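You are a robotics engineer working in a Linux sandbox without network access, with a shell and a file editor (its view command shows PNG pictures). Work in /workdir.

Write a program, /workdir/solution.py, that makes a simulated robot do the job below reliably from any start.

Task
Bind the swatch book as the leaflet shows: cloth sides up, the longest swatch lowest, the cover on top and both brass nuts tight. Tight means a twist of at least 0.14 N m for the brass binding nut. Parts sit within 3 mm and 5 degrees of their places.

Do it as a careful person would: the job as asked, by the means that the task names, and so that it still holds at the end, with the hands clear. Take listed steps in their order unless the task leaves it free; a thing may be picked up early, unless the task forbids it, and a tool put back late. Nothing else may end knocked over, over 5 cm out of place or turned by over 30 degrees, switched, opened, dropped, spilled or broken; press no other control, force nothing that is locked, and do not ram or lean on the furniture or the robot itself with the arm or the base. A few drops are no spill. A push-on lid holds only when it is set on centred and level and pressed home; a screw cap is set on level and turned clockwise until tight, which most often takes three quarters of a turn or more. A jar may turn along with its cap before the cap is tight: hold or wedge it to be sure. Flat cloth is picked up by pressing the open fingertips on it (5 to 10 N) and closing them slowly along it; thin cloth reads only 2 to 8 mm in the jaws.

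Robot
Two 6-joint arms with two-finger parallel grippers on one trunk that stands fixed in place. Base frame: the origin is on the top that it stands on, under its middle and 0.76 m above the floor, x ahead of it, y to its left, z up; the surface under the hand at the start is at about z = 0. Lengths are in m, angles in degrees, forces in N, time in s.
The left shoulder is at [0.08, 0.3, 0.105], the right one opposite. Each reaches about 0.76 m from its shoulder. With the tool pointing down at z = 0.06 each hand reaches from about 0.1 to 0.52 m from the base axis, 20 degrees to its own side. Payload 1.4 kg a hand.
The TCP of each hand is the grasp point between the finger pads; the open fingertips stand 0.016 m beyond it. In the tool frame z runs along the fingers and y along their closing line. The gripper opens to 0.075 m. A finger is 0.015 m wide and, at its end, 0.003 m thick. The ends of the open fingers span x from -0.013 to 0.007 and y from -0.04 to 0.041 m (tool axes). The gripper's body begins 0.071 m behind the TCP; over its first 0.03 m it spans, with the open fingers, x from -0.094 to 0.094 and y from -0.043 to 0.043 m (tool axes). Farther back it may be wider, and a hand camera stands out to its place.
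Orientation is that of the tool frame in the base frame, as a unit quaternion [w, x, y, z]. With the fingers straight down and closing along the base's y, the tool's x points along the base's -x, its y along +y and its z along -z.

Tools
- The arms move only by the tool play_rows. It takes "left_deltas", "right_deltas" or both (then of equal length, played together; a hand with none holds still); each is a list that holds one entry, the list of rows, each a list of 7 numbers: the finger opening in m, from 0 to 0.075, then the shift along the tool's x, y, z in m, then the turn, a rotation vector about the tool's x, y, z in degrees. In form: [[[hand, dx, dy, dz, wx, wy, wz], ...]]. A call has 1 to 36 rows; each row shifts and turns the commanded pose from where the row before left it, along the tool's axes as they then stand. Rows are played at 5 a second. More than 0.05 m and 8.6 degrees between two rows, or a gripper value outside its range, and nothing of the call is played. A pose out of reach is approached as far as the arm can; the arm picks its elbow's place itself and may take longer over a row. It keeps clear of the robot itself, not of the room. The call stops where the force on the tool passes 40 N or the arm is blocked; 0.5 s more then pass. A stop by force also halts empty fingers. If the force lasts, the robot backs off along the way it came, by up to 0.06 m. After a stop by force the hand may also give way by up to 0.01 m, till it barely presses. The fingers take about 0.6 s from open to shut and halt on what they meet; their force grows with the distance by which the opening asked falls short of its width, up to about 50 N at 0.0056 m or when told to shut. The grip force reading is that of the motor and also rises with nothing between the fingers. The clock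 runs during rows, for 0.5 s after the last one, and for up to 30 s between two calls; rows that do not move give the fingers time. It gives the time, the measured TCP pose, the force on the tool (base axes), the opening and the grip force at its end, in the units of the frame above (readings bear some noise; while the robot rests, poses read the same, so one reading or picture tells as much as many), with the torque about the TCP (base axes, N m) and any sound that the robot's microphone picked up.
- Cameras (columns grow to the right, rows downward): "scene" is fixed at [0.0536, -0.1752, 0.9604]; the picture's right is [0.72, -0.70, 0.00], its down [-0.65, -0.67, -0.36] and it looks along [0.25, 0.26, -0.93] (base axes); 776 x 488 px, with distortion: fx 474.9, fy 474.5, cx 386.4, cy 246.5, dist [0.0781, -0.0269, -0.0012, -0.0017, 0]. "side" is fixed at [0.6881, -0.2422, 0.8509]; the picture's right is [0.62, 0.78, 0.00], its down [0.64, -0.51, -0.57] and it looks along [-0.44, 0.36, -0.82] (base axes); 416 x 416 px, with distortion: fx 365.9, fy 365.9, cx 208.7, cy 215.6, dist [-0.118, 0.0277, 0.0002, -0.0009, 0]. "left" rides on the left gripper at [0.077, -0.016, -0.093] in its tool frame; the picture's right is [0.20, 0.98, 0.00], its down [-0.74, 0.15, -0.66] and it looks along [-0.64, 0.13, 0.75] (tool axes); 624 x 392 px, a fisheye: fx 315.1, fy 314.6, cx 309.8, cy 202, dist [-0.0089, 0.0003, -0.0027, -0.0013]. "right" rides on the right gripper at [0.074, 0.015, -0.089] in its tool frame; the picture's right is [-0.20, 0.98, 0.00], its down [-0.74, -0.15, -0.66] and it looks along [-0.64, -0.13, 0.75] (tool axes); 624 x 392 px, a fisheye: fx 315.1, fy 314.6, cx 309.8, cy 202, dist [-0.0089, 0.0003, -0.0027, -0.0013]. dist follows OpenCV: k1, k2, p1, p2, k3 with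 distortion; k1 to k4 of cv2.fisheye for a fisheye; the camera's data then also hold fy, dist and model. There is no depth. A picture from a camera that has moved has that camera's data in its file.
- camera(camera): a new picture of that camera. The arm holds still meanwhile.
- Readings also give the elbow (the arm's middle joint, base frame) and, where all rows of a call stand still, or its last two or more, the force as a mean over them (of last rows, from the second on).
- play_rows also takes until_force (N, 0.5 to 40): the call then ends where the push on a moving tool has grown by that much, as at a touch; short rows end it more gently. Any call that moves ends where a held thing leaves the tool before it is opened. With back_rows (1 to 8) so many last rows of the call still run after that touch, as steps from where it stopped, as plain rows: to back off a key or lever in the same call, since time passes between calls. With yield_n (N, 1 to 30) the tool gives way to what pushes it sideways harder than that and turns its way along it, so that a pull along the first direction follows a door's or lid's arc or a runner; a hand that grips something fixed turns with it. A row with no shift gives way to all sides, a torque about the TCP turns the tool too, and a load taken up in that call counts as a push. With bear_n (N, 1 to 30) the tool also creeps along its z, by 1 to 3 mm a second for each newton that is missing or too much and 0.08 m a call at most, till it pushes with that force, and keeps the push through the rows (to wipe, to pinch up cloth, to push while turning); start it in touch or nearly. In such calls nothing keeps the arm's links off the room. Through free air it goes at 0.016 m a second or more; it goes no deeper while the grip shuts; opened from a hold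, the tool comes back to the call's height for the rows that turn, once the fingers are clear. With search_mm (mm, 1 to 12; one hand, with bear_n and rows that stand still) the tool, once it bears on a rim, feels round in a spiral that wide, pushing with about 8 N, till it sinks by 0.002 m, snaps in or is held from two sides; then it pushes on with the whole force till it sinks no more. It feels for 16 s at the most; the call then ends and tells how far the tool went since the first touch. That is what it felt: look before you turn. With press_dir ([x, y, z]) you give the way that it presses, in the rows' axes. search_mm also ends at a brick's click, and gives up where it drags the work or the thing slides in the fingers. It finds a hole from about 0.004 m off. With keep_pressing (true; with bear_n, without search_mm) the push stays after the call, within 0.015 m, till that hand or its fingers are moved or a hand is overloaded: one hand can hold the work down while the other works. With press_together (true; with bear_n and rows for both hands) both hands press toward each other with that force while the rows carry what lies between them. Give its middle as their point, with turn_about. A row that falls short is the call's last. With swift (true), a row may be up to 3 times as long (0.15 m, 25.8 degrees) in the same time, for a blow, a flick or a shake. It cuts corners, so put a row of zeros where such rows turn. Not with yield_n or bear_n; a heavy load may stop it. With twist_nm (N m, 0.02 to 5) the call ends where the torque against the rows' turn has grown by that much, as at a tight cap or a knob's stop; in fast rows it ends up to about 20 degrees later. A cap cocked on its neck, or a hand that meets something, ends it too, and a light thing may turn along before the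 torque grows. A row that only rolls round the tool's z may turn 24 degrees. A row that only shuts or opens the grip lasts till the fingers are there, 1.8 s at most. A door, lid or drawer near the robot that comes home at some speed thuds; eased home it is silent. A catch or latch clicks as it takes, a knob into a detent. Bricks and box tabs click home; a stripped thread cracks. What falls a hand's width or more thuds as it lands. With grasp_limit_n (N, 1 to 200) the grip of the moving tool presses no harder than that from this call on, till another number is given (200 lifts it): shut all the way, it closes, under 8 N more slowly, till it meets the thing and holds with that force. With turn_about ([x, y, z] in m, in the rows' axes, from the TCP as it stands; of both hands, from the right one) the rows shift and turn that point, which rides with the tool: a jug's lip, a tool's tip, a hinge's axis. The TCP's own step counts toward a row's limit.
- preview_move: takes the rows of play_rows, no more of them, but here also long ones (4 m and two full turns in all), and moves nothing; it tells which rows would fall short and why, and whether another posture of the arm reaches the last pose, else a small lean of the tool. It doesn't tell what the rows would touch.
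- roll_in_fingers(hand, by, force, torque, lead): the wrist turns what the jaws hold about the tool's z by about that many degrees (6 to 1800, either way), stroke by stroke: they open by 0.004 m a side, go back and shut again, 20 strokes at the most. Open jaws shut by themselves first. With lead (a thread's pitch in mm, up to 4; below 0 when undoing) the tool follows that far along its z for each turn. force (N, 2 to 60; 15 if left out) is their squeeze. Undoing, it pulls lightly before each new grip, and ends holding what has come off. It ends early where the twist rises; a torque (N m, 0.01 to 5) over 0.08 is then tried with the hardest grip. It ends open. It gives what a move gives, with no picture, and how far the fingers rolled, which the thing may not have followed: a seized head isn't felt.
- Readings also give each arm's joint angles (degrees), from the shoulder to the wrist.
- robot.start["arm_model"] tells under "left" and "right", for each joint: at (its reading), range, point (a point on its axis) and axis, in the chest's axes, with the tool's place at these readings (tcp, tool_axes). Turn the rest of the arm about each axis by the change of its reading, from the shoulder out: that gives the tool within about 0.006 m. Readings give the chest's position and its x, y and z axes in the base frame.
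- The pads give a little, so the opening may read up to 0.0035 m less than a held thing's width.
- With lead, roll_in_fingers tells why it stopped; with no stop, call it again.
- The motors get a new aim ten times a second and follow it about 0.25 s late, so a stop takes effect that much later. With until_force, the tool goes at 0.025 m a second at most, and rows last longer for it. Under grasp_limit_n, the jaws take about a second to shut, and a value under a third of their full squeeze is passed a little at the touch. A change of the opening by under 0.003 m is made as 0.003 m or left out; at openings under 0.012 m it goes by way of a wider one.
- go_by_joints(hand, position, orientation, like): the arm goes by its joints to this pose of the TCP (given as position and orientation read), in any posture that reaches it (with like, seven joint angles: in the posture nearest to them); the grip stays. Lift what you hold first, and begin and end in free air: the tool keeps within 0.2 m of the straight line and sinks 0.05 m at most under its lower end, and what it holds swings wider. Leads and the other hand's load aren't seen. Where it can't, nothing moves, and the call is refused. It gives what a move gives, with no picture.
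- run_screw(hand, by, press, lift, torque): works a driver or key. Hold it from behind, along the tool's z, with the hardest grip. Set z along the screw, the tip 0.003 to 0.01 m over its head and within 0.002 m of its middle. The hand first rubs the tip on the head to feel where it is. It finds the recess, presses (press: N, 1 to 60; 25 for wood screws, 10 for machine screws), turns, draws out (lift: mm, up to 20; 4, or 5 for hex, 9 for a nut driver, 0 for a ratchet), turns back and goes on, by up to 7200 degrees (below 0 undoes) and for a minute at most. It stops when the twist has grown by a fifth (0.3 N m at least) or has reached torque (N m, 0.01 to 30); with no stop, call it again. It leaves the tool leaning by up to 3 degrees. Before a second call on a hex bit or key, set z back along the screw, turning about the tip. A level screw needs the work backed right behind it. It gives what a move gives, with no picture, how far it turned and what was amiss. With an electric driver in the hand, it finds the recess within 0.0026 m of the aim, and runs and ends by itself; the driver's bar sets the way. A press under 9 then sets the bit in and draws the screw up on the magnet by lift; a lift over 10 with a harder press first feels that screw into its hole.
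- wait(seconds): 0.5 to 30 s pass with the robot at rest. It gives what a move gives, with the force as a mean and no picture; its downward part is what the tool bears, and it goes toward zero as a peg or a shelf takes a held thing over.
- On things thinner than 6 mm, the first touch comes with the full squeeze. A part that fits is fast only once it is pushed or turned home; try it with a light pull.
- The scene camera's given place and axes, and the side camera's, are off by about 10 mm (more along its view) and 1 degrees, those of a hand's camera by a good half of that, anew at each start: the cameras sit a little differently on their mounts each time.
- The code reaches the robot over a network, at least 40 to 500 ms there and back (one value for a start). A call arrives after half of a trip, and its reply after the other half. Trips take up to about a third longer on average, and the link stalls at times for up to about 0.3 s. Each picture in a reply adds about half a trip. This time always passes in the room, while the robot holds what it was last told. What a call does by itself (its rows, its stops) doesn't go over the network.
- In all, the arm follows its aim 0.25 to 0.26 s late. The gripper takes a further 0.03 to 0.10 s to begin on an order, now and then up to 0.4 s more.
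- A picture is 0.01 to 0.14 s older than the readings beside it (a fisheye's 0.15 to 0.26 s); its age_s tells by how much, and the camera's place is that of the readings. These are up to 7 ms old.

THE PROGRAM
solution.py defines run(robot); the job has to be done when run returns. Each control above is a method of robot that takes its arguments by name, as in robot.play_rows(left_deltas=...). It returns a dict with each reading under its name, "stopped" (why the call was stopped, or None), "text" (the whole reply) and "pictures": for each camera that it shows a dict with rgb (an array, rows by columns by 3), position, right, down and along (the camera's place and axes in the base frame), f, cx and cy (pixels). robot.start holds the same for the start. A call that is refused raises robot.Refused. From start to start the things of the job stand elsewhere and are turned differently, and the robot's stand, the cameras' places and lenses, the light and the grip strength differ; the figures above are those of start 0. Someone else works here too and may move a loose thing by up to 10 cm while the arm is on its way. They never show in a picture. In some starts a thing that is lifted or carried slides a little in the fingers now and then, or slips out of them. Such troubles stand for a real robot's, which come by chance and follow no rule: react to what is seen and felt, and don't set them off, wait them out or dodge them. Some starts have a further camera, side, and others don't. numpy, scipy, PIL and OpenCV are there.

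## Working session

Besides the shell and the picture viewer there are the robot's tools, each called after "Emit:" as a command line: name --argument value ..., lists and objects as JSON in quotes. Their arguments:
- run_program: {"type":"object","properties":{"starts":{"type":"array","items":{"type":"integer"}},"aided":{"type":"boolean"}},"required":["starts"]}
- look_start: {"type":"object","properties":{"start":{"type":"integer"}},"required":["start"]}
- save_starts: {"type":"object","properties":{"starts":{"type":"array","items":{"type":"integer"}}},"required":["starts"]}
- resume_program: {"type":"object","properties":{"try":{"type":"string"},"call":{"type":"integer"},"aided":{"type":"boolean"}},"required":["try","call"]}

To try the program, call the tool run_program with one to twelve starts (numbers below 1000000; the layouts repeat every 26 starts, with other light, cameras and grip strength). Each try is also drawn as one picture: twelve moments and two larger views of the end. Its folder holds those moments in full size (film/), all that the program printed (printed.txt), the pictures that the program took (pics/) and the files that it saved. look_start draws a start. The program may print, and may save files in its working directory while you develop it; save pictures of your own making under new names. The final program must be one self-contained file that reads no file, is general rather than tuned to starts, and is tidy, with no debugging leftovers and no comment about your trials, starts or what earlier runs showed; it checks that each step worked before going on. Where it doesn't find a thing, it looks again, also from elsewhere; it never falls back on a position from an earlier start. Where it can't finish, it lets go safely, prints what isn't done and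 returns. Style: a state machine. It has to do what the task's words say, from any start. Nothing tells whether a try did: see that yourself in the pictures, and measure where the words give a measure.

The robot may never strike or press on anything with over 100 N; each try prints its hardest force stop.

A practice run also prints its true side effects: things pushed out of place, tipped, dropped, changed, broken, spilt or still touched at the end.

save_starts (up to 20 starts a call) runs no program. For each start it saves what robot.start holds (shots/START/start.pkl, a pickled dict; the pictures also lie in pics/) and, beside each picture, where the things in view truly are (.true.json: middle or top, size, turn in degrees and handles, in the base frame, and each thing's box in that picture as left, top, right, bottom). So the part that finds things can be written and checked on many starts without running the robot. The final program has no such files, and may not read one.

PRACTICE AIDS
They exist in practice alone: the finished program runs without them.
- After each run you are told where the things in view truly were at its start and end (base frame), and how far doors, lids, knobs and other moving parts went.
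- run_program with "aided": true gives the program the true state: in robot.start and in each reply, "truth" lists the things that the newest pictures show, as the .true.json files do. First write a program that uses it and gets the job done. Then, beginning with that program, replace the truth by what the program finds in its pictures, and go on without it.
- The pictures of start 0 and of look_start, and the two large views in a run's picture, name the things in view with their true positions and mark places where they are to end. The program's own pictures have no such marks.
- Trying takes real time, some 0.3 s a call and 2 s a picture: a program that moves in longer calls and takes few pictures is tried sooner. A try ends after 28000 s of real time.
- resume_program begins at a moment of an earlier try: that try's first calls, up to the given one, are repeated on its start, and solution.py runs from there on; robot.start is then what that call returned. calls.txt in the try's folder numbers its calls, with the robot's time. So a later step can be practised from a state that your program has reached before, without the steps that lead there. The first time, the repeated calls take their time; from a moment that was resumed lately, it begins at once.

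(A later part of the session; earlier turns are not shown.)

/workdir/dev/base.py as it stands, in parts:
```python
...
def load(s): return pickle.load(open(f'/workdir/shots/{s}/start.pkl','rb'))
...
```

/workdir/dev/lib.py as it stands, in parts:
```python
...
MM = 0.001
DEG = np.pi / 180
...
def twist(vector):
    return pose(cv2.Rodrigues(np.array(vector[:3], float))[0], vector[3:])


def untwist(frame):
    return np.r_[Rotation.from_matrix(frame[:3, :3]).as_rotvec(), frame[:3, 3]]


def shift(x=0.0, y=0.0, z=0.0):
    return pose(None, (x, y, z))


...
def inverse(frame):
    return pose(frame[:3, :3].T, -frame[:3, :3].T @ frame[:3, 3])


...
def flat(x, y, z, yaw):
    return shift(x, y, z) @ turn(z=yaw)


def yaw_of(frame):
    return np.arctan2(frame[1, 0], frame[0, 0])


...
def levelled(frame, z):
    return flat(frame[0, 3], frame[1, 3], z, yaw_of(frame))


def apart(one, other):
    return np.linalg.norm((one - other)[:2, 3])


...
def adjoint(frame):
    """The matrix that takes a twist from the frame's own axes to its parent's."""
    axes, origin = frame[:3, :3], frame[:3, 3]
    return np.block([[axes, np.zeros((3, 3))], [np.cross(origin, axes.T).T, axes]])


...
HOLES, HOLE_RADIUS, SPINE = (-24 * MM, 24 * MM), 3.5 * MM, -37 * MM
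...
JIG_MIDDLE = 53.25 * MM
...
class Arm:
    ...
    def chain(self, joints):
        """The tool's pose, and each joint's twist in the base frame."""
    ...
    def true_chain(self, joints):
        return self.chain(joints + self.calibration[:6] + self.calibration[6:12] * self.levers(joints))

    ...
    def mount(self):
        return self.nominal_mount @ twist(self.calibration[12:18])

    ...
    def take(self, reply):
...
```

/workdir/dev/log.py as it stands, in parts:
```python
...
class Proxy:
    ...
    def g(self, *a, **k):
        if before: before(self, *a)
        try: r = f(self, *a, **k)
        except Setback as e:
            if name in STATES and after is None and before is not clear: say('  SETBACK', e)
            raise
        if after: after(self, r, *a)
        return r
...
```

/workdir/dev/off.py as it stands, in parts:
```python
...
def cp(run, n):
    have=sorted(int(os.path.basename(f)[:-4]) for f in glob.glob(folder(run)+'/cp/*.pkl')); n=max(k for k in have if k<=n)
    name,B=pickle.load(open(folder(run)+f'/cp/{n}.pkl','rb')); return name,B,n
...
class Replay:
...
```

View /workdir/runs/019_start70/film.png

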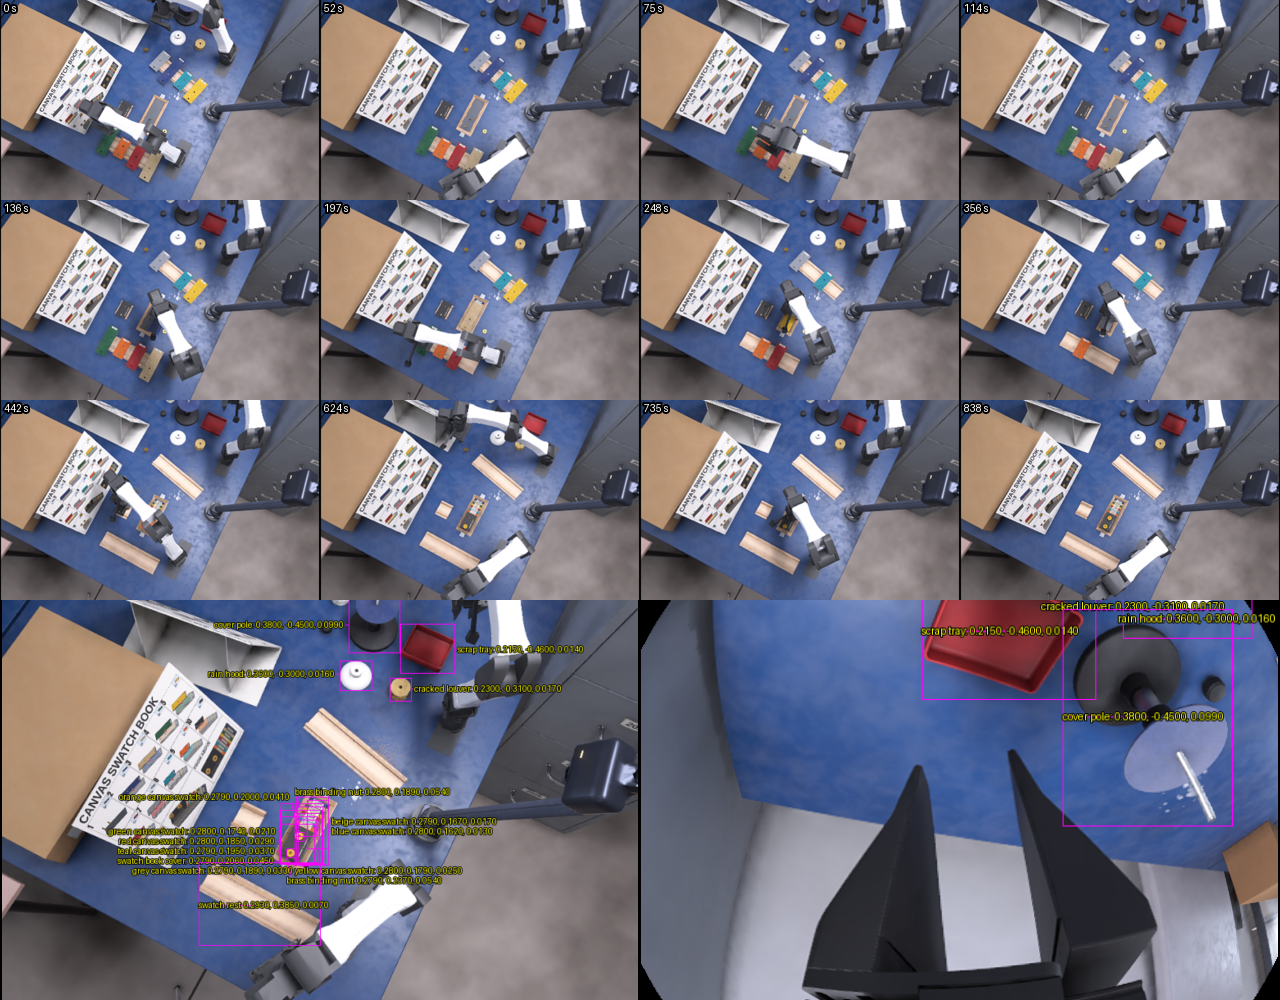

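```bash
cd /workdir; ls runs/019_start70/film | head -20; python3 - <<'E'
import cv2,glob,numpy as np
f=sorted(glob.glob('/workdir/runs/019_start70/film/*'))
a=cv2.imread(f[1]); b=cv2.imread(f[9]); c=cv2.imread(f[-1]); print(a.shape)
h,w=a.shape[:2]
cv2.imwrite('/workdir/v/a.png',np.hstack([cv2.resize(x[:int(h*.55),int(w*.1):int(w*.8)],None,fx=1.6,fy=1.6) for x in (a,b)]))
E
```

```text
00_0s.png
01_52s.png
02_75s.png
03_114s.png
04_136s.png
05_197s.png
06_248s.png
07_356s.png
08_442s.png
09_624s.png
10_735s.png
11_838s.png
(400, 640, 3)
```

View /workdir/v/a.png

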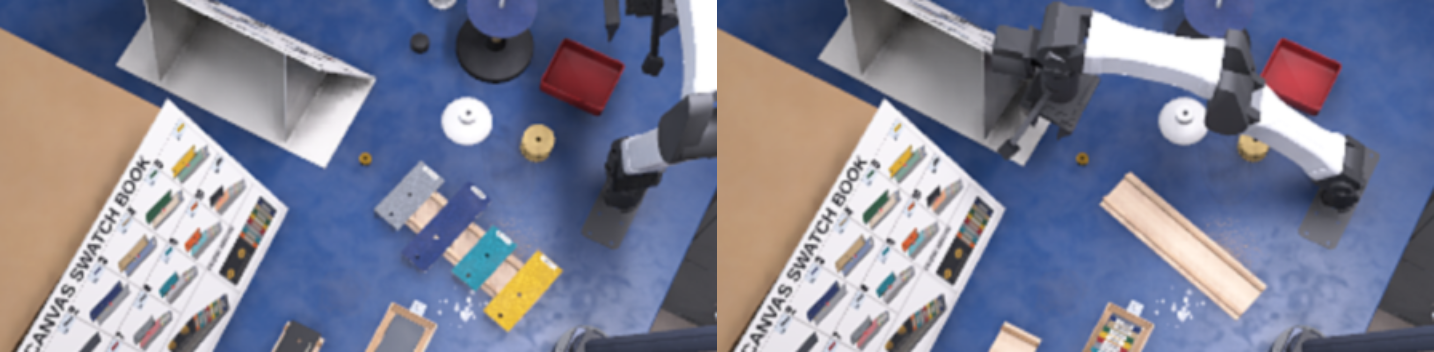

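```bash
cd /workdir; grep -B8 -A8 "SETBACK" runs/019_start76/log.txt | cut -c1-260; grep -H "leant" runs/019_*/log.txt | cut -c1-150 | grep -v start70
```

```text
    plan left (431.8 -62.7 14.0 yaw -75.0 tilt 0.0 0.0) S 20  over 0
 673.3 #420 approach [10] left
    seen 0@(428,-64,18,-0)
    measure (428.9 -68.1 7.2 yaw -0.0 tilt 0.0 0.0) rim:48/48 bore:14/20 wall:17/22 TRUE(439 -56 7 yaw -46 tilt 0) TRUE(279 236 54 yaw -54 tilt 0)
    plan left (428.9 -68.1 14.2 yaw -75.0 tilt 0.0 0.0) S 20  over 0
 684.8 #423 grasp [10] left
    measure (430.4 -69.5 7.5 yaw -75.0 tilt 0.0 0.0) rim:44/48 bore:14/20 wall:18/22 TRUE(439 -56 7 yaw -46 tilt 0) TRUE(279 236 54 yaw -54 tilt 0)
    ! 428 play_rows {} left hand out of reach, approached as far as the arm can: row 6 (row 6: joint 4 at its end (1 is at the shoulder); short by 0.009 m and 0.0 degrees)
  SETBACK the left arm was stopped: it fell short
 694.6 #428 recover [10] left
 696.1 #429 set_down [10] left
    held  [2.0 1.4 -3.3 | -1.1 -1.0 0.1] at [247.1 153.5 28.7 | -1.3 -1.0 14.8] rim:40/48 bore:18/20 wall:4/22 op 19.8 TRUE(436 -48 80 yaw -47 tilt 1) TRUE(279 236 54 yaw -54 tilt 0)
    held  [2.3 1.3 -3.2 | -0.8 -0.1 0.0] at [-15.2 -95.1 23.4 | 0.5 0.4 -1.2] rim:42/48 bore:20/20 wall:1/22 op 19.8 TRUE(183 208 81 yaw -63 tilt 1) TRUE(279 236 54 yaw -54 tilt 0)
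    seen 0@(177,206,14,-0)
 711.6 #439 choose [10] left
    plan left (177.1 206.2 14.5 yaw -90.0 tilt 0.0 0.0) S 0  over 0
 711.6 #441 approach [10] left
```

```bash
cd /workdir; ls runs/019_start70/pics | head -30 | tr '\n' ' '; python3 - <<'E'
import cv2,glob,numpy as np
d='/workdir/runs/019_start70/pics/'
fs=[f for f in sorted(glob.glob(d+'*.png')) if 'right' in f][:9]+glob.glob(d+'000_s*.png'); print([f[-14:] for f in fs])
ims=[cv2.resize(cv2.imread(f),(468,294)) for f in fs]; ims+=[0*ims[0]]*(12-len(ims))
cv2.imwrite('/workdir/v/a.png',np.vstack([np.hstack(ims[i:i+3]) for i in range(0,12,3)]))
E
```

```text
000_left.json 000_left.png 000_right.json 000_right.png 000_scene.json 000_scene.png 000_side.json 000_side.png 004_left.json 004_left.png 007_left.json 007_left.png 009_left.json 009_left.png 015_right.json 015_right.png 017_right.json 017_right.png 020_right.json 020_right.png 025_left.json 025_left.png 027_left.json 027_left.png 030_left.json 030_left.png 032_left.json 032_left.png 035_left.json 035_left.png ['/000_right.png', '/015_right.png', '/017_right.png', '/020_right.png', '/046_right.png', '/049_right.png', '/052_right.png', '/202_right.png', '/207_right.png', '/000_scene.png', 's/000_side.png']
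```

View /workdir/v/a.png

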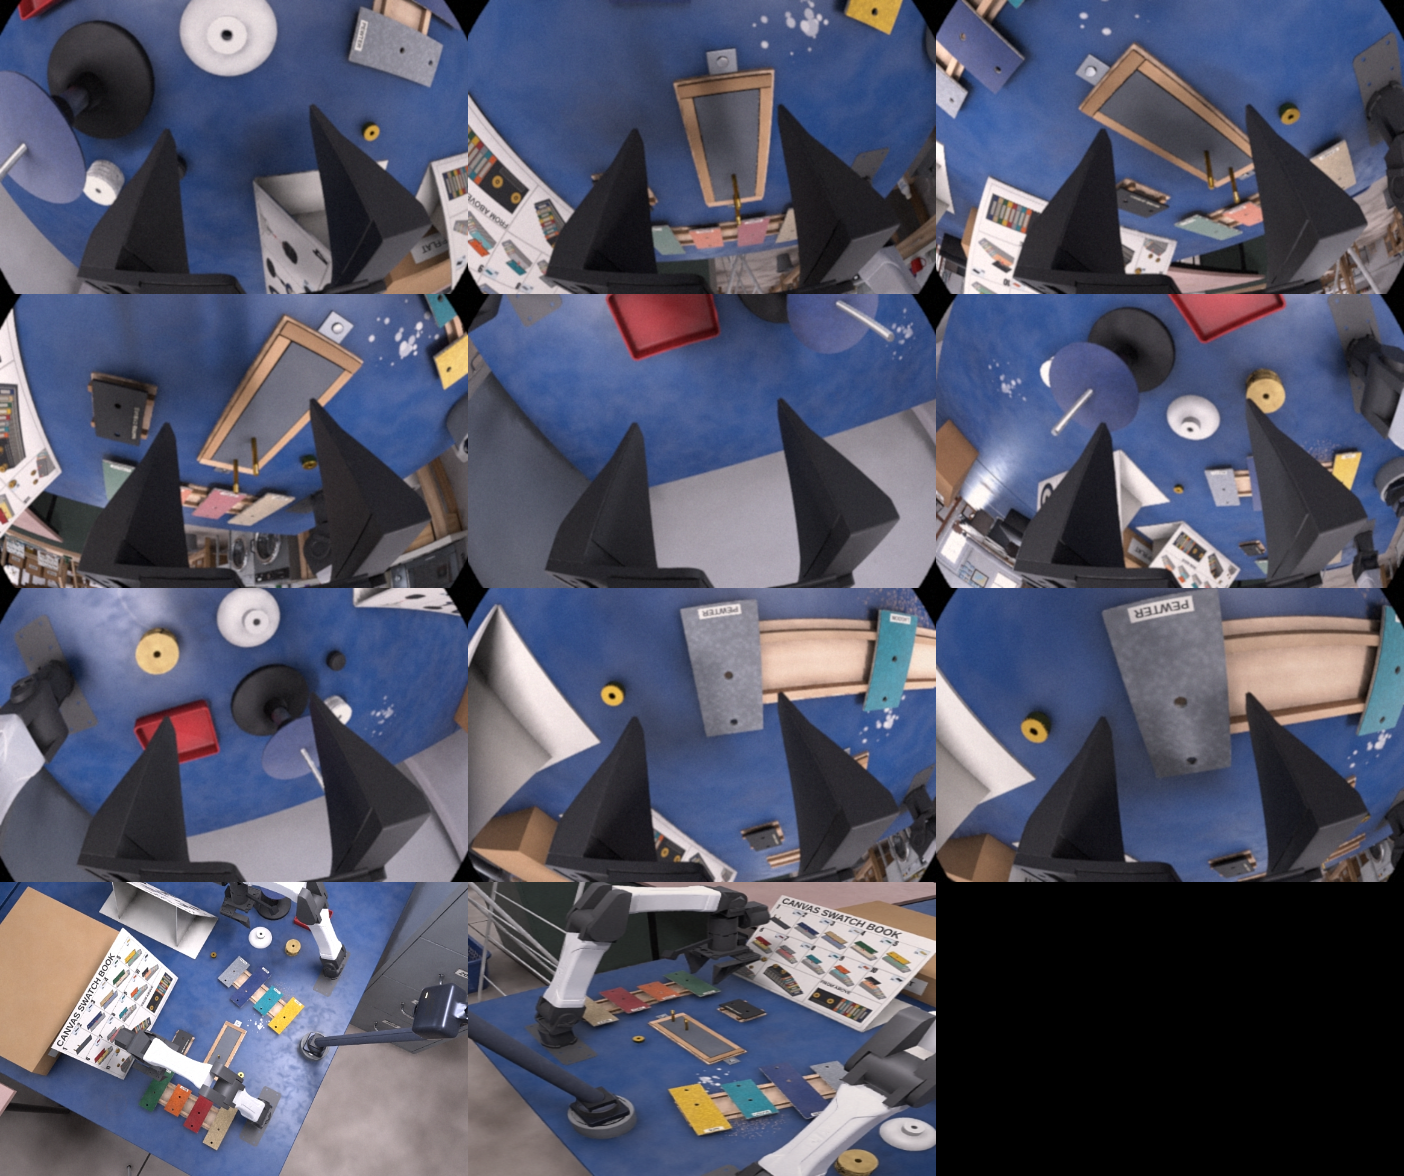

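```bash
cd /workdir; cat > dev/t28.py <<'E'
"""collect per arm: sightings, mount fits and the true jig"""
exec(open('/workdir/dev/off.py').read())
import re
out=[]
for d in sorted(glob.glob('/workdir/runs/01[569]_*')):
    run=os.path.basename(d); log=open(d+'/log.txt').read()
    if run in ('016_start32','016_start42'): continue
    m=re.findall(r'BACK\((\d+) (\d+) yaw',log)
    if not m: continue
    jy=min((.01,.06,.11,.16,.19),key=lambda y:abs(y-int(m[0][1])*MM))
    name,B,n=cp(run,10**6); R=Replay(run)
    cams={tuple(np.round(x[3][x[2]['camera']+'_position'],4)) if x[2]['camera']+'_position' in x[3] else None:x for x in R.R if x[1]=='camera'}
    # truth per sighting, by joints
    seq=[]; last=R.start
    for x in R.R:
        if x[1]=='camera' and x[2]['camera'] in B.arms:
            a=B.arms[x[2]['camera']]; a.take(last); seq.append((a.side,a.joints.copy(),x[3].get('truth',[])))
        elif x[1] not in('camera','preview_move'): last=x[3]
    for a in B.arms.values():
        if a.jig_sights<3: continue
        tr=[]
        for s in a.sightings:
            c=min((c for c in seq if c[0]==a.side),key=lambda c:np.abs(c[1]-s[0]).max())
            seen=a.true_chain(s[0])[0]@a.mount@s[2]; best=None
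            if s[-1] is not None and s[-1]<.03:
                for x in c[2]:
                    if 'canvas swatch' in x['name'] or 'book cover' in x['name']:
                        T=flat(*x['centre'][:2],s[-1],x['yaw']*DEG)@shift(-x['size'][0]/2-SPINE)
                        if apart(T,seen)<.035: best=T
            tr.append(best)
        a.robot=None; out.append((run,a,flat(.28,jy+JIG_MIDDLE,0,-90*DEG),tr))
pickle.dump(out,open('/tmp/cal.pkl','wb')); print(len(out))
for run,a,J,tr in out:
    e=np.array([((a.true_chain(s[0])[0]@a.mount@s[2])-T)[:2,3] for s,T in zip(a.sightings,tr) if T is not None]).reshape(-1,2)*1e3
    print(run,a.side[0],len(a.sightings),'jig',((a.jig-J)[:2,3]*1e3).round(),'parts',e.mean(0).round() if len(e) else '',np.degrees(a.calibration[:6]).round(1),a.calibration[7:11].round(2))
E
python3 dev/t28.py
```

```text
54
015_start0 l 52 jig [ 0. -9.] parts [ 4. -9.] [ 2.2  0.5 -0.3 -0.7  0.9  0.4] [ 0.01  0.04 -0.28 -0.19]
015_start0 r 16 jig [-6. -3.] parts [-6. -2.] [ 1.1 -2.4 -0.4  0.5  2.5 -1.6] [-0.09 -0.08 -0.17 -0.12]
015_start1 l 46 jig [-4. -2.] parts [-4. -2.] [ 1.5 -0.9  0.1  0.5  2.1  1.6] [-0.03 -0.   -0.15 -0.32]
015_start12 l 13 jig [-23.  -6.] parts [-20.  -7.] [ 1.4 -0.4  0.1  3.9  0.4  2.6] [-0.01 -0.05 -0.19 -0.13]
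015_start12 r 9 jig [-4.  1.] parts [-6.  0.] [-0.5 -1.2 -0.4  1.4 -0.4  2.3] [-0.05 -0.06 -0.2  -0.07]
015_start18 l 43 jig [-1. -7.] parts [-2. -6.] [ 1.3 -1.   0.4 -0.3 -0.9 -0.3] [-0.05  0.03 -0.15 -0.26]
015_start2 l 51 jig [-17.  -5.] parts [-20.  -6.] [ 2.4 -1.2  0.2  2.5  0.1 -2.8] [-0.04 -0.03 -0.1  -0.41]
015_start21 l 34 jig [-9. -0.] parts [-9.  0.] [ 0.7 -0.2 -0.3  1.7  1.8  0.4] [-0.   -0.04 -0.19 -0.26]
015_start21 r 24 jig [ 1. -0.] parts [2. 0.] [ 0.2 -2.4 -0.4 -1.2 -0.7 -2.6] [-0.09 -0.07 -0.12 -0.  ]
015_start25 l 29 jig [-3. -2.] parts [-1. -2.] [ 0.4 -0.9 -0.2  0.2 -0.4 -0.1] [-0.04 -0.02 -0.12 -0.15]
015_start25 r 23 jig [ 9. -2.] parts [ 6. -4.] [-0.4 -1.4 -0.8 -1.1  1.2  1.4] [-0.05 -0.07 -0.09 -0.17]
015_start4 l 3 jig [8. 0.] parts  [-0.8 -0.4 -0.1 -1.3 -0.7  2.6] [ 0.   -0.03 -0.18 -0.11]
015_start4 r 7 jig [0. 1.] parts [1. 0.] [ 0.1 -1.3 -0.8  0.1  0.5  0.1] [-0.07 -0.05 -0.19 -0.09]
015_start5 l 8 jig [-18.  -3.] parts [-19.  -1.] [2.  0.3 0.2 3.1 2.8 1.3] [-0.   -0.01 -0.17 -0.15]
015_start5 r 5 jig [3. 2.] parts [ 2. -0.] [-0.  -0.5 -0.4 -0.4 -0.  -0.1] [-0.02 -0.02 -0.13 -0.12]
015_start7 l 40 jig [-19.  -7.] parts [-20.  -8.] [ 1.7 -1.2 -0.2  3.1 -0.2  0.5] [-0.05 -0.08 -0.03 -0.18]
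015_start9 l 5 jig [-2.  1.] parts [-2.  5.] [ 0.4  0.6 -0.8  0.4  1.6 -0.7] [ 0.02 -0.04 -0.14 -0.03]
015_start9 r 9 jig [ 4. -0.] parts [ 3. -0.] [-1.1 -1.5 -1.6  0.9 -0.1  0.6] [-0.09 -0.08 -0.28 -0.12]
016_start27 l 49 jig [-5. -1.] parts [-6. -2.] [ 1.5 -1.6  0.4  0.4  2.2  1.8] [-0.05 -0.01 -0.15 -0.31]
016_start30 l 11 jig [ 1. -7.] parts [ 3. -5.] [ 0.7 -0.1 -0.2 -1.3 -0.7  3.7] [ 0.01 -0.03 -0.16 -0.19]
016_start30 r 7 jig [ 4. -1.] parts [ 1. -3.] [-0.4 -1.4 -0.7  0.2  0.6 -0.1] [-0.07 -0.05 -0.3  -0.2 ]
016_start31 l 35 jig [-19.  -3.] parts [-17.  -4.] [ 2.3 -0.1 -0.4  3.   2.8  0.7] [-0.02 -0.05 -0.11 -0.17]
016_start31 r 16 jig [-1.  1.] parts [-0.  2.] [ 0.6 -1.8 -0.3 -0.8 -0.1  0.2] [-0.06 -0.06 -0.18 -0.21]
016_start34 l 44 jig [-8. -1.] parts [-8. -0.] [ 0.1 -0.5  0.1  1.6  0.2  0.5] [-0.02 -0.01 -0.15 -0.15]
016_start34 r 14 jig [14. -6.] parts [ 7. -7.] [-1.3 -2.  -0.8 -1.3 -0.  -0.1] [-0.07 -0.1  -0.17 -0.02]
016_start35 l 30 jig [-7. -3.] parts [-4. -4.] [ 1.7 -0.   0.1  0.5  1.2 -0.9] [ 0.    0.01 -0.14 -0.05]
016_start35 r 18 jig [-4.  1.] parts [-5.  1.] [-0.1 -2.2 -0.3  0.5 -0.2  1.5] [-0.08 -0.08 -0.18 -0.1 ]
016_start38 l 30 jig [-22.  -6.] parts [-21.  -6.] [ 1.1 -0.1  0.6  4.1  0.4  2.9] [-0.01  0.   -0.12 -0.26]
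016_start38 r 16 jig [-7.  2.] parts [-7.  2.] [-0.  -1.6 -0.5  1.3 -0.4  2.7] [-0.06 -0.08 -0.16 -0.08]
016_start39 l 31 jig [-16.  -3.] parts [-17.  -3.] [-0.5 -0.3 -0.3  3.5 -1.4  2.2] [-0.01 -0.06 -0.16 -0.23]
016_start39 r 18 jig [-2. -1.] parts [2. 1.] [ 1.6 -2.9 -0.1 -1.7  2.5 -1.5] [-0.1  -0.08 -0.09 -0.02]
016_start41 l 45 jig [-5. -8.] parts [-4. -8.] [ 3.4 -1.5  0.4 -0.7  2.7  2.2] [-0.06 -0.   -0.21 -0.34]
016_start44 l 50 jig [-1. -8.] parts [-2. -8.] [ 1.6 -1.2 -0.  -0.4 -0.9 -0.3] [-0.05 -0.01 -0.19 -0.3 ]
016_start50 l 8 jig [-10.  -3.] parts [-12.  -3.] [-0.1 -1.5  0.1  1.7 -2.1 -0.3] [-0.07 -0.04 -0.12 -0.26]
019_start56 l 35 jig [ 3. -8.] parts [ 5. -7.] [ 0.6 -0.2  0.3 -1.3 -1.1  3. ] [ 0.    0.02 -0.18 -0.23]
019_start56 r 13 jig [ 0. -1.] parts [-1. -1.] [-0.  -1.3 -0.4  0.5  0.5  0.5] [-0.07 -0.03 -0.11 -0.24]
019_start57 l 38 jig [-17.  -1.] parts [-15.  -1.] [ 1.7 -0.7  0.2  3.   2.7  0.7] [-0.04 -0.02 -0.07 -0.28]
019_start57 r 16 jig [-1.  1.] parts [-0.  1.] [ 0.5 -1.8  0.1 -0.8 -0.   0.1] [-0.06 -0.04 -0.13 -0.33]
019_start58 l 37 jig [20. -5.] parts [23. -6.] [ 0.2 -0.6 -0.8 -4.8 -2.4 -0.7] [-0.02 -0.03 -0.06 -0.26]
019_start58 r 35 jig [ 0. -4.] parts [-7. -7.] [-1.2 -0.8 -0.5  2.3  0.6 -0.2] [-0.04 -0.06 -0.12 -0.21]
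019_start61 l 39 jig [-9. -6.] parts [-3. -6.] [ 2.4  0.3  0.2  0.6  1.3 -1.5] [ 0.    0.04 -0.15 -0.11]
019_start61 r 17 jig [-7.  2.] parts [-7.  2.] [ 0.3 -2.1  0.1  0.6 -0.   2.2] [-0.08 -0.05 -0.11 -0.29]
019_start62 l 45 jig [-17.  -3.] parts [-17.  -5.] [ 1.6 -1.7  0.3  2.6  0.3 -1.7] [-0.07 -0.04 -0.05 -0.33]
019_start64 l 37 jig [-20.  -3.] parts [-20.  -2.] [ 0.6 -0.3  0.7  4.   0.7  2.6] [-0.01 -0.   -0.08 -0.29]
019_start64 r 16 jig [-10.   2.] parts [-9.  3.] [ 0.2 -2.1 -0.1  1.4 -0.3  2.2] [-0.08 -0.06 -0.12 -0.34]
019_start67 l 32 jig [4. 4.] parts [2. 6.] [ 0.  -0.4  0.4 -0.5  2.7  2.1] [-0.    0.04 -0.13 -0.24]
019_start67 r 14 jig [-5. -6.] parts [-13.  -9.] [-0.7 -2.1 -0.1  3.4  2.3  1.8] [-0.09 -0.08 -0.14 -0.15]
019_start68 l 49 jig [-20.  -3.] parts [-20.  -4.] [ 1.6 -1.1  1.2  3.3 -0.5 -4.6] [-0.05  0.04 -0.2  -0.38]
019_start70 l 47 jig [-1. -7.] parts [-2. -7.] [ 1.5 -1.1  0.1 -0.3 -0.9 -0.2] [-0.05 -0.   -0.21 -0.34]
019_start72 l 41 jig [-10.  -5.] parts [-4. -7.] [ 2.7  0.2 -0.2  0.9  1.7 -3.4] [ 0.01  0.01 -0.12 -0.25]
019_start72 r 15 jig [9. 1.] parts [12.  3.] [ 0.4 -1.6 -0.7 -3.2 -1.5 -3.2] [-0.06 -0.04 -0.08 -0.31]
019_start73 l 27 jig [-10.  -2.] parts [-8. -2.] [ 1.2 -0.1  0.1  1.7  1.8  0.4] [-0.01 -0.01 -0.24 -0.31]
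019_start73 r 19 jig [ 4. -4.] parts [ 2. -3.] [-0.4 -2.7 -0.3 -1.  -0.8 -2.5] [-0.11 -0.07 -0.03 -0.32]
019_start76 l 46 jig [-7. -5.] parts [-7. -5.] [-0.1  0.  -0.7  1.7 -2.6 -0.6] [ 0.01 -0.04 -0.11 -0.33]
```

```bash
cd /workdir; cat > dev/t29.py <<'E'
exec(open('/workdir/dev/off.py').read())
data=pickle.load(open('/tmp/cal.pkl','rb'))
def solve(a,J,tr,sd,mean):
    c=mean.copy()
    for it in range(6):
        N=np.diag(sd**-2.); g=N@(c-mean); cost=0
        for v,I in a.mount_fits: N[12:18,12:18]+=I; g[12:18]+=I@(c[12:18]-v)
        X=twist(c[18:24]); mount=a.nominal_mount@twist(c[12:18])
        for (q,lev,inc,I,h),T in zip(a.sightings,tr):
            tool,tw=a.chain(q+c[:6]+c[6:12]*lev); seen=tool@X@mount@inc
            goal=J if h is None else levelled(seen,h)
            if T is not None:
                goal=flat(T[0,3],T[1,3],h,yaw_of(seen)); I=I+np.diag([0,0,0,1,1,0])/(1.2*MM)**2
            e=untwist(inverse(goal)@seen); mv=adjoint(inverse(seen))@tw
            Jc=np.hstack([mv,mv*lev,adjoint(inverse(inc)),adjoint(inverse(mount@inc))])
            m=e@I@e; W=I/max(1,np.sqrt(m/12)); cost+=min(m,2*np.sqrt(12*m)-12) if m>12 else m
            N+=Jc.T@W@Jc; g+=Jc.T@W@e
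        c=c-np.linalg.solve(N,g)
    return c,cost/len(tr),N
if __name__=='__main__':
  for run,a,J,tr in data:
    if len(tr)<14 or not run.startswith('019'): continue
    sd=np.r_[[.06]*6,1e-6,.1,.1,.3,.3,1e-6,[.008]*3,[.006]*3,[1e-6]*6]; mean=np.r_[Arm.PRIOR[:18],np.zeros(6)]
    c,k,_=solve(a,J,tr,sd,mean); sd2=sd.copy(); sd2[18:]=[.05,.05,1e-6,.01,.01,.005]; c2,k2,_=solve(a,J,tr,sd2,mean)
    print(run[9:],a.side[0],f'{k:.1f}',np.degrees(c[:6]).round(1),c[7:11].round(2),f'|| {k2:.1f}',np.degrees(c2[:6]).round(1),c2[7:11].round(2),np.degrees(c2[18:20]).round(1),(c2[21:]*1e3).round(0))
E
python3 dev/t29.py
```

```text
56 l 10.3 [-0.3 -2.2  1.3 -1.1 -1.1  3. ] [-0.06  0.01 -0.22 -0.59] || 9.9 [-0.4 -2.   1.6 -1.6 -1.2  2.8] [-0.05  0.   -0.23 -0.5 ] [-0.2  0. ] [ 0. -1. -2.]
57 l 21.6 [-0.5  3.2 -2.3  2.8  2.9 -0.4] [ 0.08 -0.04  0.08  0.11] || 20.5 [-0.4  2.7 -3.3  5.3  2.8 -0.2] [ 0.06  0.05 -0.05 -0.31] [-0.2  0.5] [ 1.  0. 11.]
57 r 3.8 [ 0.3 -2.1  0.5 -0.9 -0.1  0.2] [-0.07 -0.02 -0.12 -0.6 ] || 3.5 [ 0.2 -1.9 -0.1 -0.6 -0.1 -0.1] [-0.07 -0.04 -0.18 -0.45] [-0.1  0. ] [0. 1. 1.]
58 l 27.1 [ 1.2 -6.4  5.7 -4.6 -2.7  1. ] [-0.18  0.18 -0.14 -0.65] || 25.3 [ 1.  -4.9  6.8 -6.6 -3.1  1. ] [-0.13  0.15  0.05 -0.15] [-1.   0.1] [ -1.  -2. -10.]
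58 r 11.0 [-0.8  1.7 -3.3  2.8  0.8 -1.1] [ 0.02 -0.13 -0.18  0.09] || 9.7 [-0.8  0.  -5.1  3.9  0.8 -1. ] [-0.02 -0.21 -0.24  0.04] [-0.2  0. ] [-1. -2.  8.]
61 l 7.4 [ 0.3  1.1  1.   0.7  1.3 -1.6] [ 0.03  0.13 -0.23  0.21] || 7.4 [ 0.3  1.1  1.   0.7  1.3 -1.4] [ 0.03  0.13 -0.25  0.19] [-0.3  0.3] [-0.  0.  0.]
61 r 6.8 [-0.6 -1.2 -1.   0.5 -0.2  1.4] [-0.06 -0.09 -0.32 -0.61] || 6.4 [-0.6 -1.2 -1.3  0.8 -0.2  1.5] [-0.06 -0.08 -0.3  -0.81] [0.1 0.3] [ 1. -0.  1.]
62 l 18.3 [-0.9  2.4 -3.5  2.2  0.3 -3.1] [ 0.03 -0.12 -0.37 -0.34] || 18.1 [-0.8  1.9 -3.5  2.6  0.3 -3. ] [ 0.02 -0.11 -0.43 -0.53] [0.1 0.5] [0. 1. 3.]
64 l 25.4 [-1.8  3.  -2.6  3.8  1.2  0.7] [ 0.06 -0.07 -0.11 -0.05] || 24.4 [-1.7  2.3 -3.9  5.7  1.3  0.6] [ 0.04 -0.04 -0.27 -0.46] [ 0.3 -0.1] [ 0.  0. 10.]
64 r 9.4 [-1.  -0.5 -2.3  1.2 -0.5  1.4] [-0.04 -0.15 -0.49 -0.75] || 7.7 [-0.9 -0.8 -2.6  1.9 -0.5  1.5] [-0.04 -0.14 -0.38 -1.1 ] [-0.1  0.2] [ 1. -1.  3.]
67 l 3.9 [ 1.1 -1.   1.8 -0.5  2.6  2.5] [-0.02  0.11 -0.12 -0.28] || 3.7 [ 1.1 -0.9  2.1 -0.9  2.6  3. ] [-0.02  0.1  -0.07 -0.12] [-0.5 -0.1] [-0. -0. -2.]
67 r 21.5 [-0.9  3.3 -6.6  4.8  2.4 -0.4] [ 0.02 -0.23 -0.24  0.56] || 16.2 [-0.5 -0.3 -5.3  5.   2.3  0.5] [-0.06 -0.2  -0.41  0.45] [0.  0.9] [-1. -6.  9.]
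68 l 29.1 [-1.5  3.8 -2.9  2.8 -0.5 -5.9] [ 0.07 -0.03 -0.44 -0.28] || 28.4 [-1.3  3.2 -2.6  3.2 -0.5 -5.4] [ 0.05  0.01 -0.53 -0.61] [0.2 0.3] [1. 1. 3.]
70 l 5.4 [-0.2 -1.6  0.7 -0.3 -0.9 -0.3] [-0.06  0.03 -0.25 -0.45] || 5.3 [-0.3 -1.4  1.  -0.7 -0.9 -0.5] [-0.05  0.02 -0.21 -0.36] [0.1 0.1] [-0. -0. -2.]
72 l 8.0 [ 0.7  1.3 -0.5  0.9  1.6 -3.9] [ 0.03  0.04 -0.17 -0.54] || 7.8 [ 0.5  1.2 -0.6  0.5  1.5 -3.6] [ 0.03  0.01 -0.12 -0.47] [-0.4  0.5] [-1.  0. -1.]
72 r 21.5 [ 1.3 -4.5  2.6 -3.8 -1.4 -1. ] [-0.14  0.05  0.12 -0.48] || 17.2 [ 1.1 -3.1  2.7 -5.  -1.6 -2.1] [-0.1  -0.    0.18 -0.02] [-0.2 -0.1] [ 0.  3. -8.]
73 l 10.9 [-0.1  1.5 -1.3  1.6  2.  -1.1] [ 0.04 -0.03 -0.23 -0.33] || 9.7 [-0.2  0.4 -1.9  2.   2.  -1.1] [ 0.01 -0.08 -0.19 -0.38] [0.3 0.2] [-2.  2.  2.]
73 r 8.3 [ 0.2 -2.4 -1.  -1.  -0.9 -2.2] [-0.1  -0.12  0.12 -0.54] || 7.8 [ 0.1 -2.3 -0.9 -1.4 -0.9 -2.4] [-0.09 -0.13  0.1  -0.37] [ 0.1 -0. ] [-0.  1. -2.]
76 l 8.8 [-1.7  1.3 -1.3  1.3 -2.4 -1.4] [ 0.04 -0.04 -0.22 -0.12] || 8.5 [-1.4  1.2 -0.9  1.5 -2.3 -1.3] [ 0.04  0.   -0.26 -0.2 ] [0.2 0.2] [1. 0. 1.]
```

```bash
cd /workdir && wc -l src/*.py && cat src/a_head.py
```

```text
  213 src/a_head.py
  150 src/b_picture.py
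  160 src/c_find.py
  321 src/d_arm.py
  160 src/e_parts.py
  617 src/f_binder.py
 1621 total
"""Bind the canvas swatch book: swatches, longest first, then the cover and the two nuts."""
from dataclasses import dataclass, replace
from functools import partial
from itertools import chain, product
from operator import itemgetter

import cv2
import numpy as np
from scipy.spatial.transform import Rotation

MM = 0.001
DEG = np.pi / 180


# --------------------------------------------------------------------------------------------
# Poses are 4 x 4 matrices. A twist is a rotation vector followed by a shift.
# --------------------------------------------------------------------------------------------

def pose(axes=None, origin=(0, 0, 0)):
    result = np.eye(4)
    if axes is not None:
        result[:3, :3] = axes
    result[:3, 3] = origin
    return result


def twist(vector):
    return pose(cv2.Rodrigues(np.array(vector[:3], float))[0], vector[3:])


def untwist(frame):
    return np.r_[Rotation.from_matrix(frame[:3, :3]).as_rotvec(), frame[:3, 3]]


def shift(x=0.0, y=0.0, z=0.0):
    return pose(None, (x, y, z))


def turn(x=0.0, y=0.0, z=0.0):
    return twist((x, y, z, 0, 0, 0))


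def inverse(frame):
    return pose(frame[:3, :3].T, -frame[:3, :3].T @ frame[:3, 3])


def carry(frame, points):
    return np.asarray(points, float) @ frame[:3, :3].T + frame[:3, 3]


def flat(x, y, z, yaw):
    return shift(x, y, z) @ turn(z=yaw)


def yaw_of(frame):
    return np.arctan2(frame[1, 0], frame[0, 0])


def tilt_of(frame):
    return np.arccos(np.clip(frame[2, 2], -1, 1))


def levelled(frame, z):
    return flat(frame[0, 3], frame[1, 3], z, yaw_of(frame))


def apart(one, other):
    return np.linalg.norm((one - other)[:2, 3])


def angle_between(one, other):
    return np.arccos(np.clip((np.sum(one[:3, :3] * other[:3, :3]) - 1) / 2, -1, 1))


def unit(vector):
    return vector / np.linalg.norm(vector)


def wrapped(angle):
    return (angle + np.pi) % (2 * np.pi) - np.pi


def adjoint(frame):
    """The matrix that takes a twist from the frame's own axes to its parent's."""
    axes, origin = frame[:3, :3], frame[:3, 3]
    return np.block([[axes, np.zeros((3, 3))], [np.cross(origin, axes.T).T, axes]])


def spread(tilt, yaw, across, height):
    """The covariance of a twist with these standard deviations."""
    return np.diag(np.square([tilt, tilt, yaw, across, across, height]))


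def blend(start, end, share):
    step = untwist(inverse(start) @ end)
    return start @ twist(step * share)


# --------------------------------------------------------------------------------------------
# The kit. A plate's frame lies in its top face, midway between its holes, with x to its free
# end. The jig's frame lies on the table, midway between its posts, with x along the book.
# --------------------------------------------------------------------------------------------

LENGTHS = [length * MM for length in (175, 164, 153, 142, 131, 120, 109, 98, 87)]
WIDTH, THICKNESS, LABEL = 55 * MM, 4 * MM, 9.5 * MM
HOLES, HOLE_RADIUS, SPINE = (-24 * MM, 24 * MM), 3.5 * MM, -37 * MM
POST_TOP, POST_RADIUS, BACK_TOP, REST_TOP = 57 * MM, 2.66 * MM, 11 * MM, 13 * MM
NUT_RADIUS, NUT_HEIGHT, NUT_HEAD, NUT_BORE = 10.4 * MM, 14 * MM, 9 * MM, 2.9 * MM
THREAD_PITCH, THREAD_TURNS = 1 * MM, 5.6
JIG_MIDDLE = 53.25 * MM
BENCH = (0.0, 0.62), (-0.38, 0.64)
LEAFLET_FOOT, LEAFLET_LEAN, LEAFLET_SIDE = 0.53, 0.5, 0.33

FINGER_EDGES = np.array([[4.23, 0.25, 17.18], [-7.57, -0.34, 14.56], [-55.45, 2.44, -39.83],
                         [5.78, 2.55, 16.25], [5.87, 7.42, -11.16], [6.0, 21.48, -45.13]]) * MM
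FINGERTIP, WIDE_OPEN, TRAVEL = 16 * MM, 75 * MM, 100 * MM
HAND = np.array(list(product((-0.094, 0.094), (-0.043, 0.043), (-0.071, -0.12))))
WRIST, WRIST_BULGE = np.array([(0, 0, -0.165), (0, 0, -0.24)]), np.array([[0.125], [0.09]])
DOWNWARD, PADS = pose(np.diag([-1.0, 1.0, -1.0])), shift(z=10 * MM)
ROUGHLY = spread(3 * DEG, 3 * DEG, 0.02, 0.015)


# --------------------------------------------------------------------------------------------
# Outlines: what a camera at `eye` sees of a thing, as named runs of points with tangents.
# --------------------------------------------------------------------------------------------

def line(start, end, count, margin=2 * MM):
    start, end = np.array(start, float), np.array(end, float)
    length = np.linalg.norm(end - start)
    along = (end - start) / length
    steps = np.linspace(margin, length - margin, count)[:, None]
    return np.hstack([start + steps * along, np.tile(along, (count, 1))])


def arc(centre, radius, count, middle=0.0, span=2 * np.pi):
    angle = middle + ((np.arange(count) + 0.5) / count - 0.5) * span
    cos, sin, zero = np.cos(angle), np.sin(angle), np.zeros(count)
    return np.c_[np.array(centre) + radius * np.c_[cos, sin, zero], -sin, cos, zero]


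def cylinder_sides(x, radius, low, high, eye, count):
    away = np.arctan2(-eye[1], x - eye[0])
    touch = np.pi / 2 + np.arcsin(min(1.0, radius / max(np.hypot(eye[1], x - eye[0]), MM)))
    feet = [(x + radius * np.cos(angle), radius * np.sin(angle)) for angle in (away - touch, away + touch)]
    return np.vstack([line((*foot, low), (*foot, high), count, MM) for foot in feet]), away


def plate_outline(length, eye, with_end=True):
    end, half = SPINE + length, WIDTH / 2
    count = round(length / (3.5 * MM))
    runs = {"spine": line((SPINE, half, 0), (SPINE, -half, 0), 18),
            "near": line((SPINE, -half, 0), (end, -half, 0), count),
            "far": line((end, half, 0), (SPINE, half, 0), count),
            "hole 0": arc((HOLES[0], 0, 0), HOLE_RADIUS, 20),
            "hole 1": arc((HOLES[1], 0, 0), HOLE_RADIUS, 20)}
    if with_end:
        runs["end"] = line((end, -half, 0), (end, half, 0), 14)
    return runs


def jig_outline(eye):
    inner, rails, board = np.array([[91.15, 29.6, 10.1], [103.2, 39.95, 10.1], [104.9, 43.0, 5.5]]) * MM
    middle = np.array([JIG_MIDDLE, 0, 0])
    runs = {"inner": [], "outer": []}
    for axis, count in ((0, 16), (1, 40)):
        for sign in (1, -1):
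            out = sign * (eye - middle)[axis]
            outermost = max((rails, board, board * (1, 1, 0)),
                            key=lambda edge: (edge[axis] - out) / (eye[2] - edge[2]))
            for name, edge in (("inner", inner), ("outer", outermost)):
                ends = np.tile(edge, (2, 1))
                ends[:, axis] *= sign
                ends[0, 1 - axis] *= -1
                runs[name].append(line(*(ends + middle), count, 4 * MM))
    return {name: np.vstack(parts) for name, parts in runs.items()}


def posts_outline(stack_top, indices, eye):
    runs = {}
    for index in indices:
        sides, away = cylinder_sides(HOLES[index], POST_RADIUS, stack_top, POST_TOP - 3 * MM, eye, 12)
        tip = arc((HOLES[index], 0, POST_TOP), 2.05 * MM, 8, away, 2.4)
        runs[f"post {index}"] = np.vstack([sides, tip])
    return runs


def nut_outline(eye):
    """The nut's frame lies in its top face."""
    sides, away = cylinder_sides(0, NUT_RADIUS, -NUT_HEAD, 0, eye, 4)
    return {"rim": arc((0, 0, 0), NUT_RADIUS, 48), "bore": arc((0, 0, 0), NUT_BORE, 20),
            "wall": np.vstack([sides, arc((0, 0, -NUT_HEAD), NUT_RADIUS, 14, away + np.pi, 110 * DEG)])}


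def finger_outline(opening, eye):
    corner = FINGER_EDGES + (0, opening / 2, 0)
    run = np.vstack([line(corner[0], corner[1], 6, 1.5 * MM), line(corner[1], corner[2], 20, 3 * MM),
                     line(corner[3], corner[4], 12, 1.5 * MM), line(corner[4], corner[5], 20, 3 * MM),
                     line(corner[0], corner[3], 2, 0.5 * MM)])
    return {"one": run, "other": run * (1, -1, 1, 1, -1, 1)}


def box_edges(x_range, y_range, z_range):
    """Points along the top and bottom rims of a box."""
    corners = [(x_range[0], y_range[0]), (x_range[1], y_range[0]), (x_range[1], y_range[1]), (x_range[0], y_range[1])]
    return np.vstack([line((*corners[i - 1], z), (*corners[i], z), 12, 0)[:, :3] for i in range(4) for z in z_range])


def patch(x_range, half_width):
    """Points that cover a level rectangle."""
    xs, ys = (np.linspace(low, high, int((high - low) / (8 * MM)) + 2) for low, high in (x_range, (-half_width, half_width)))
    return np.array([(x, y, 0) for x in xs for y in ys])
```

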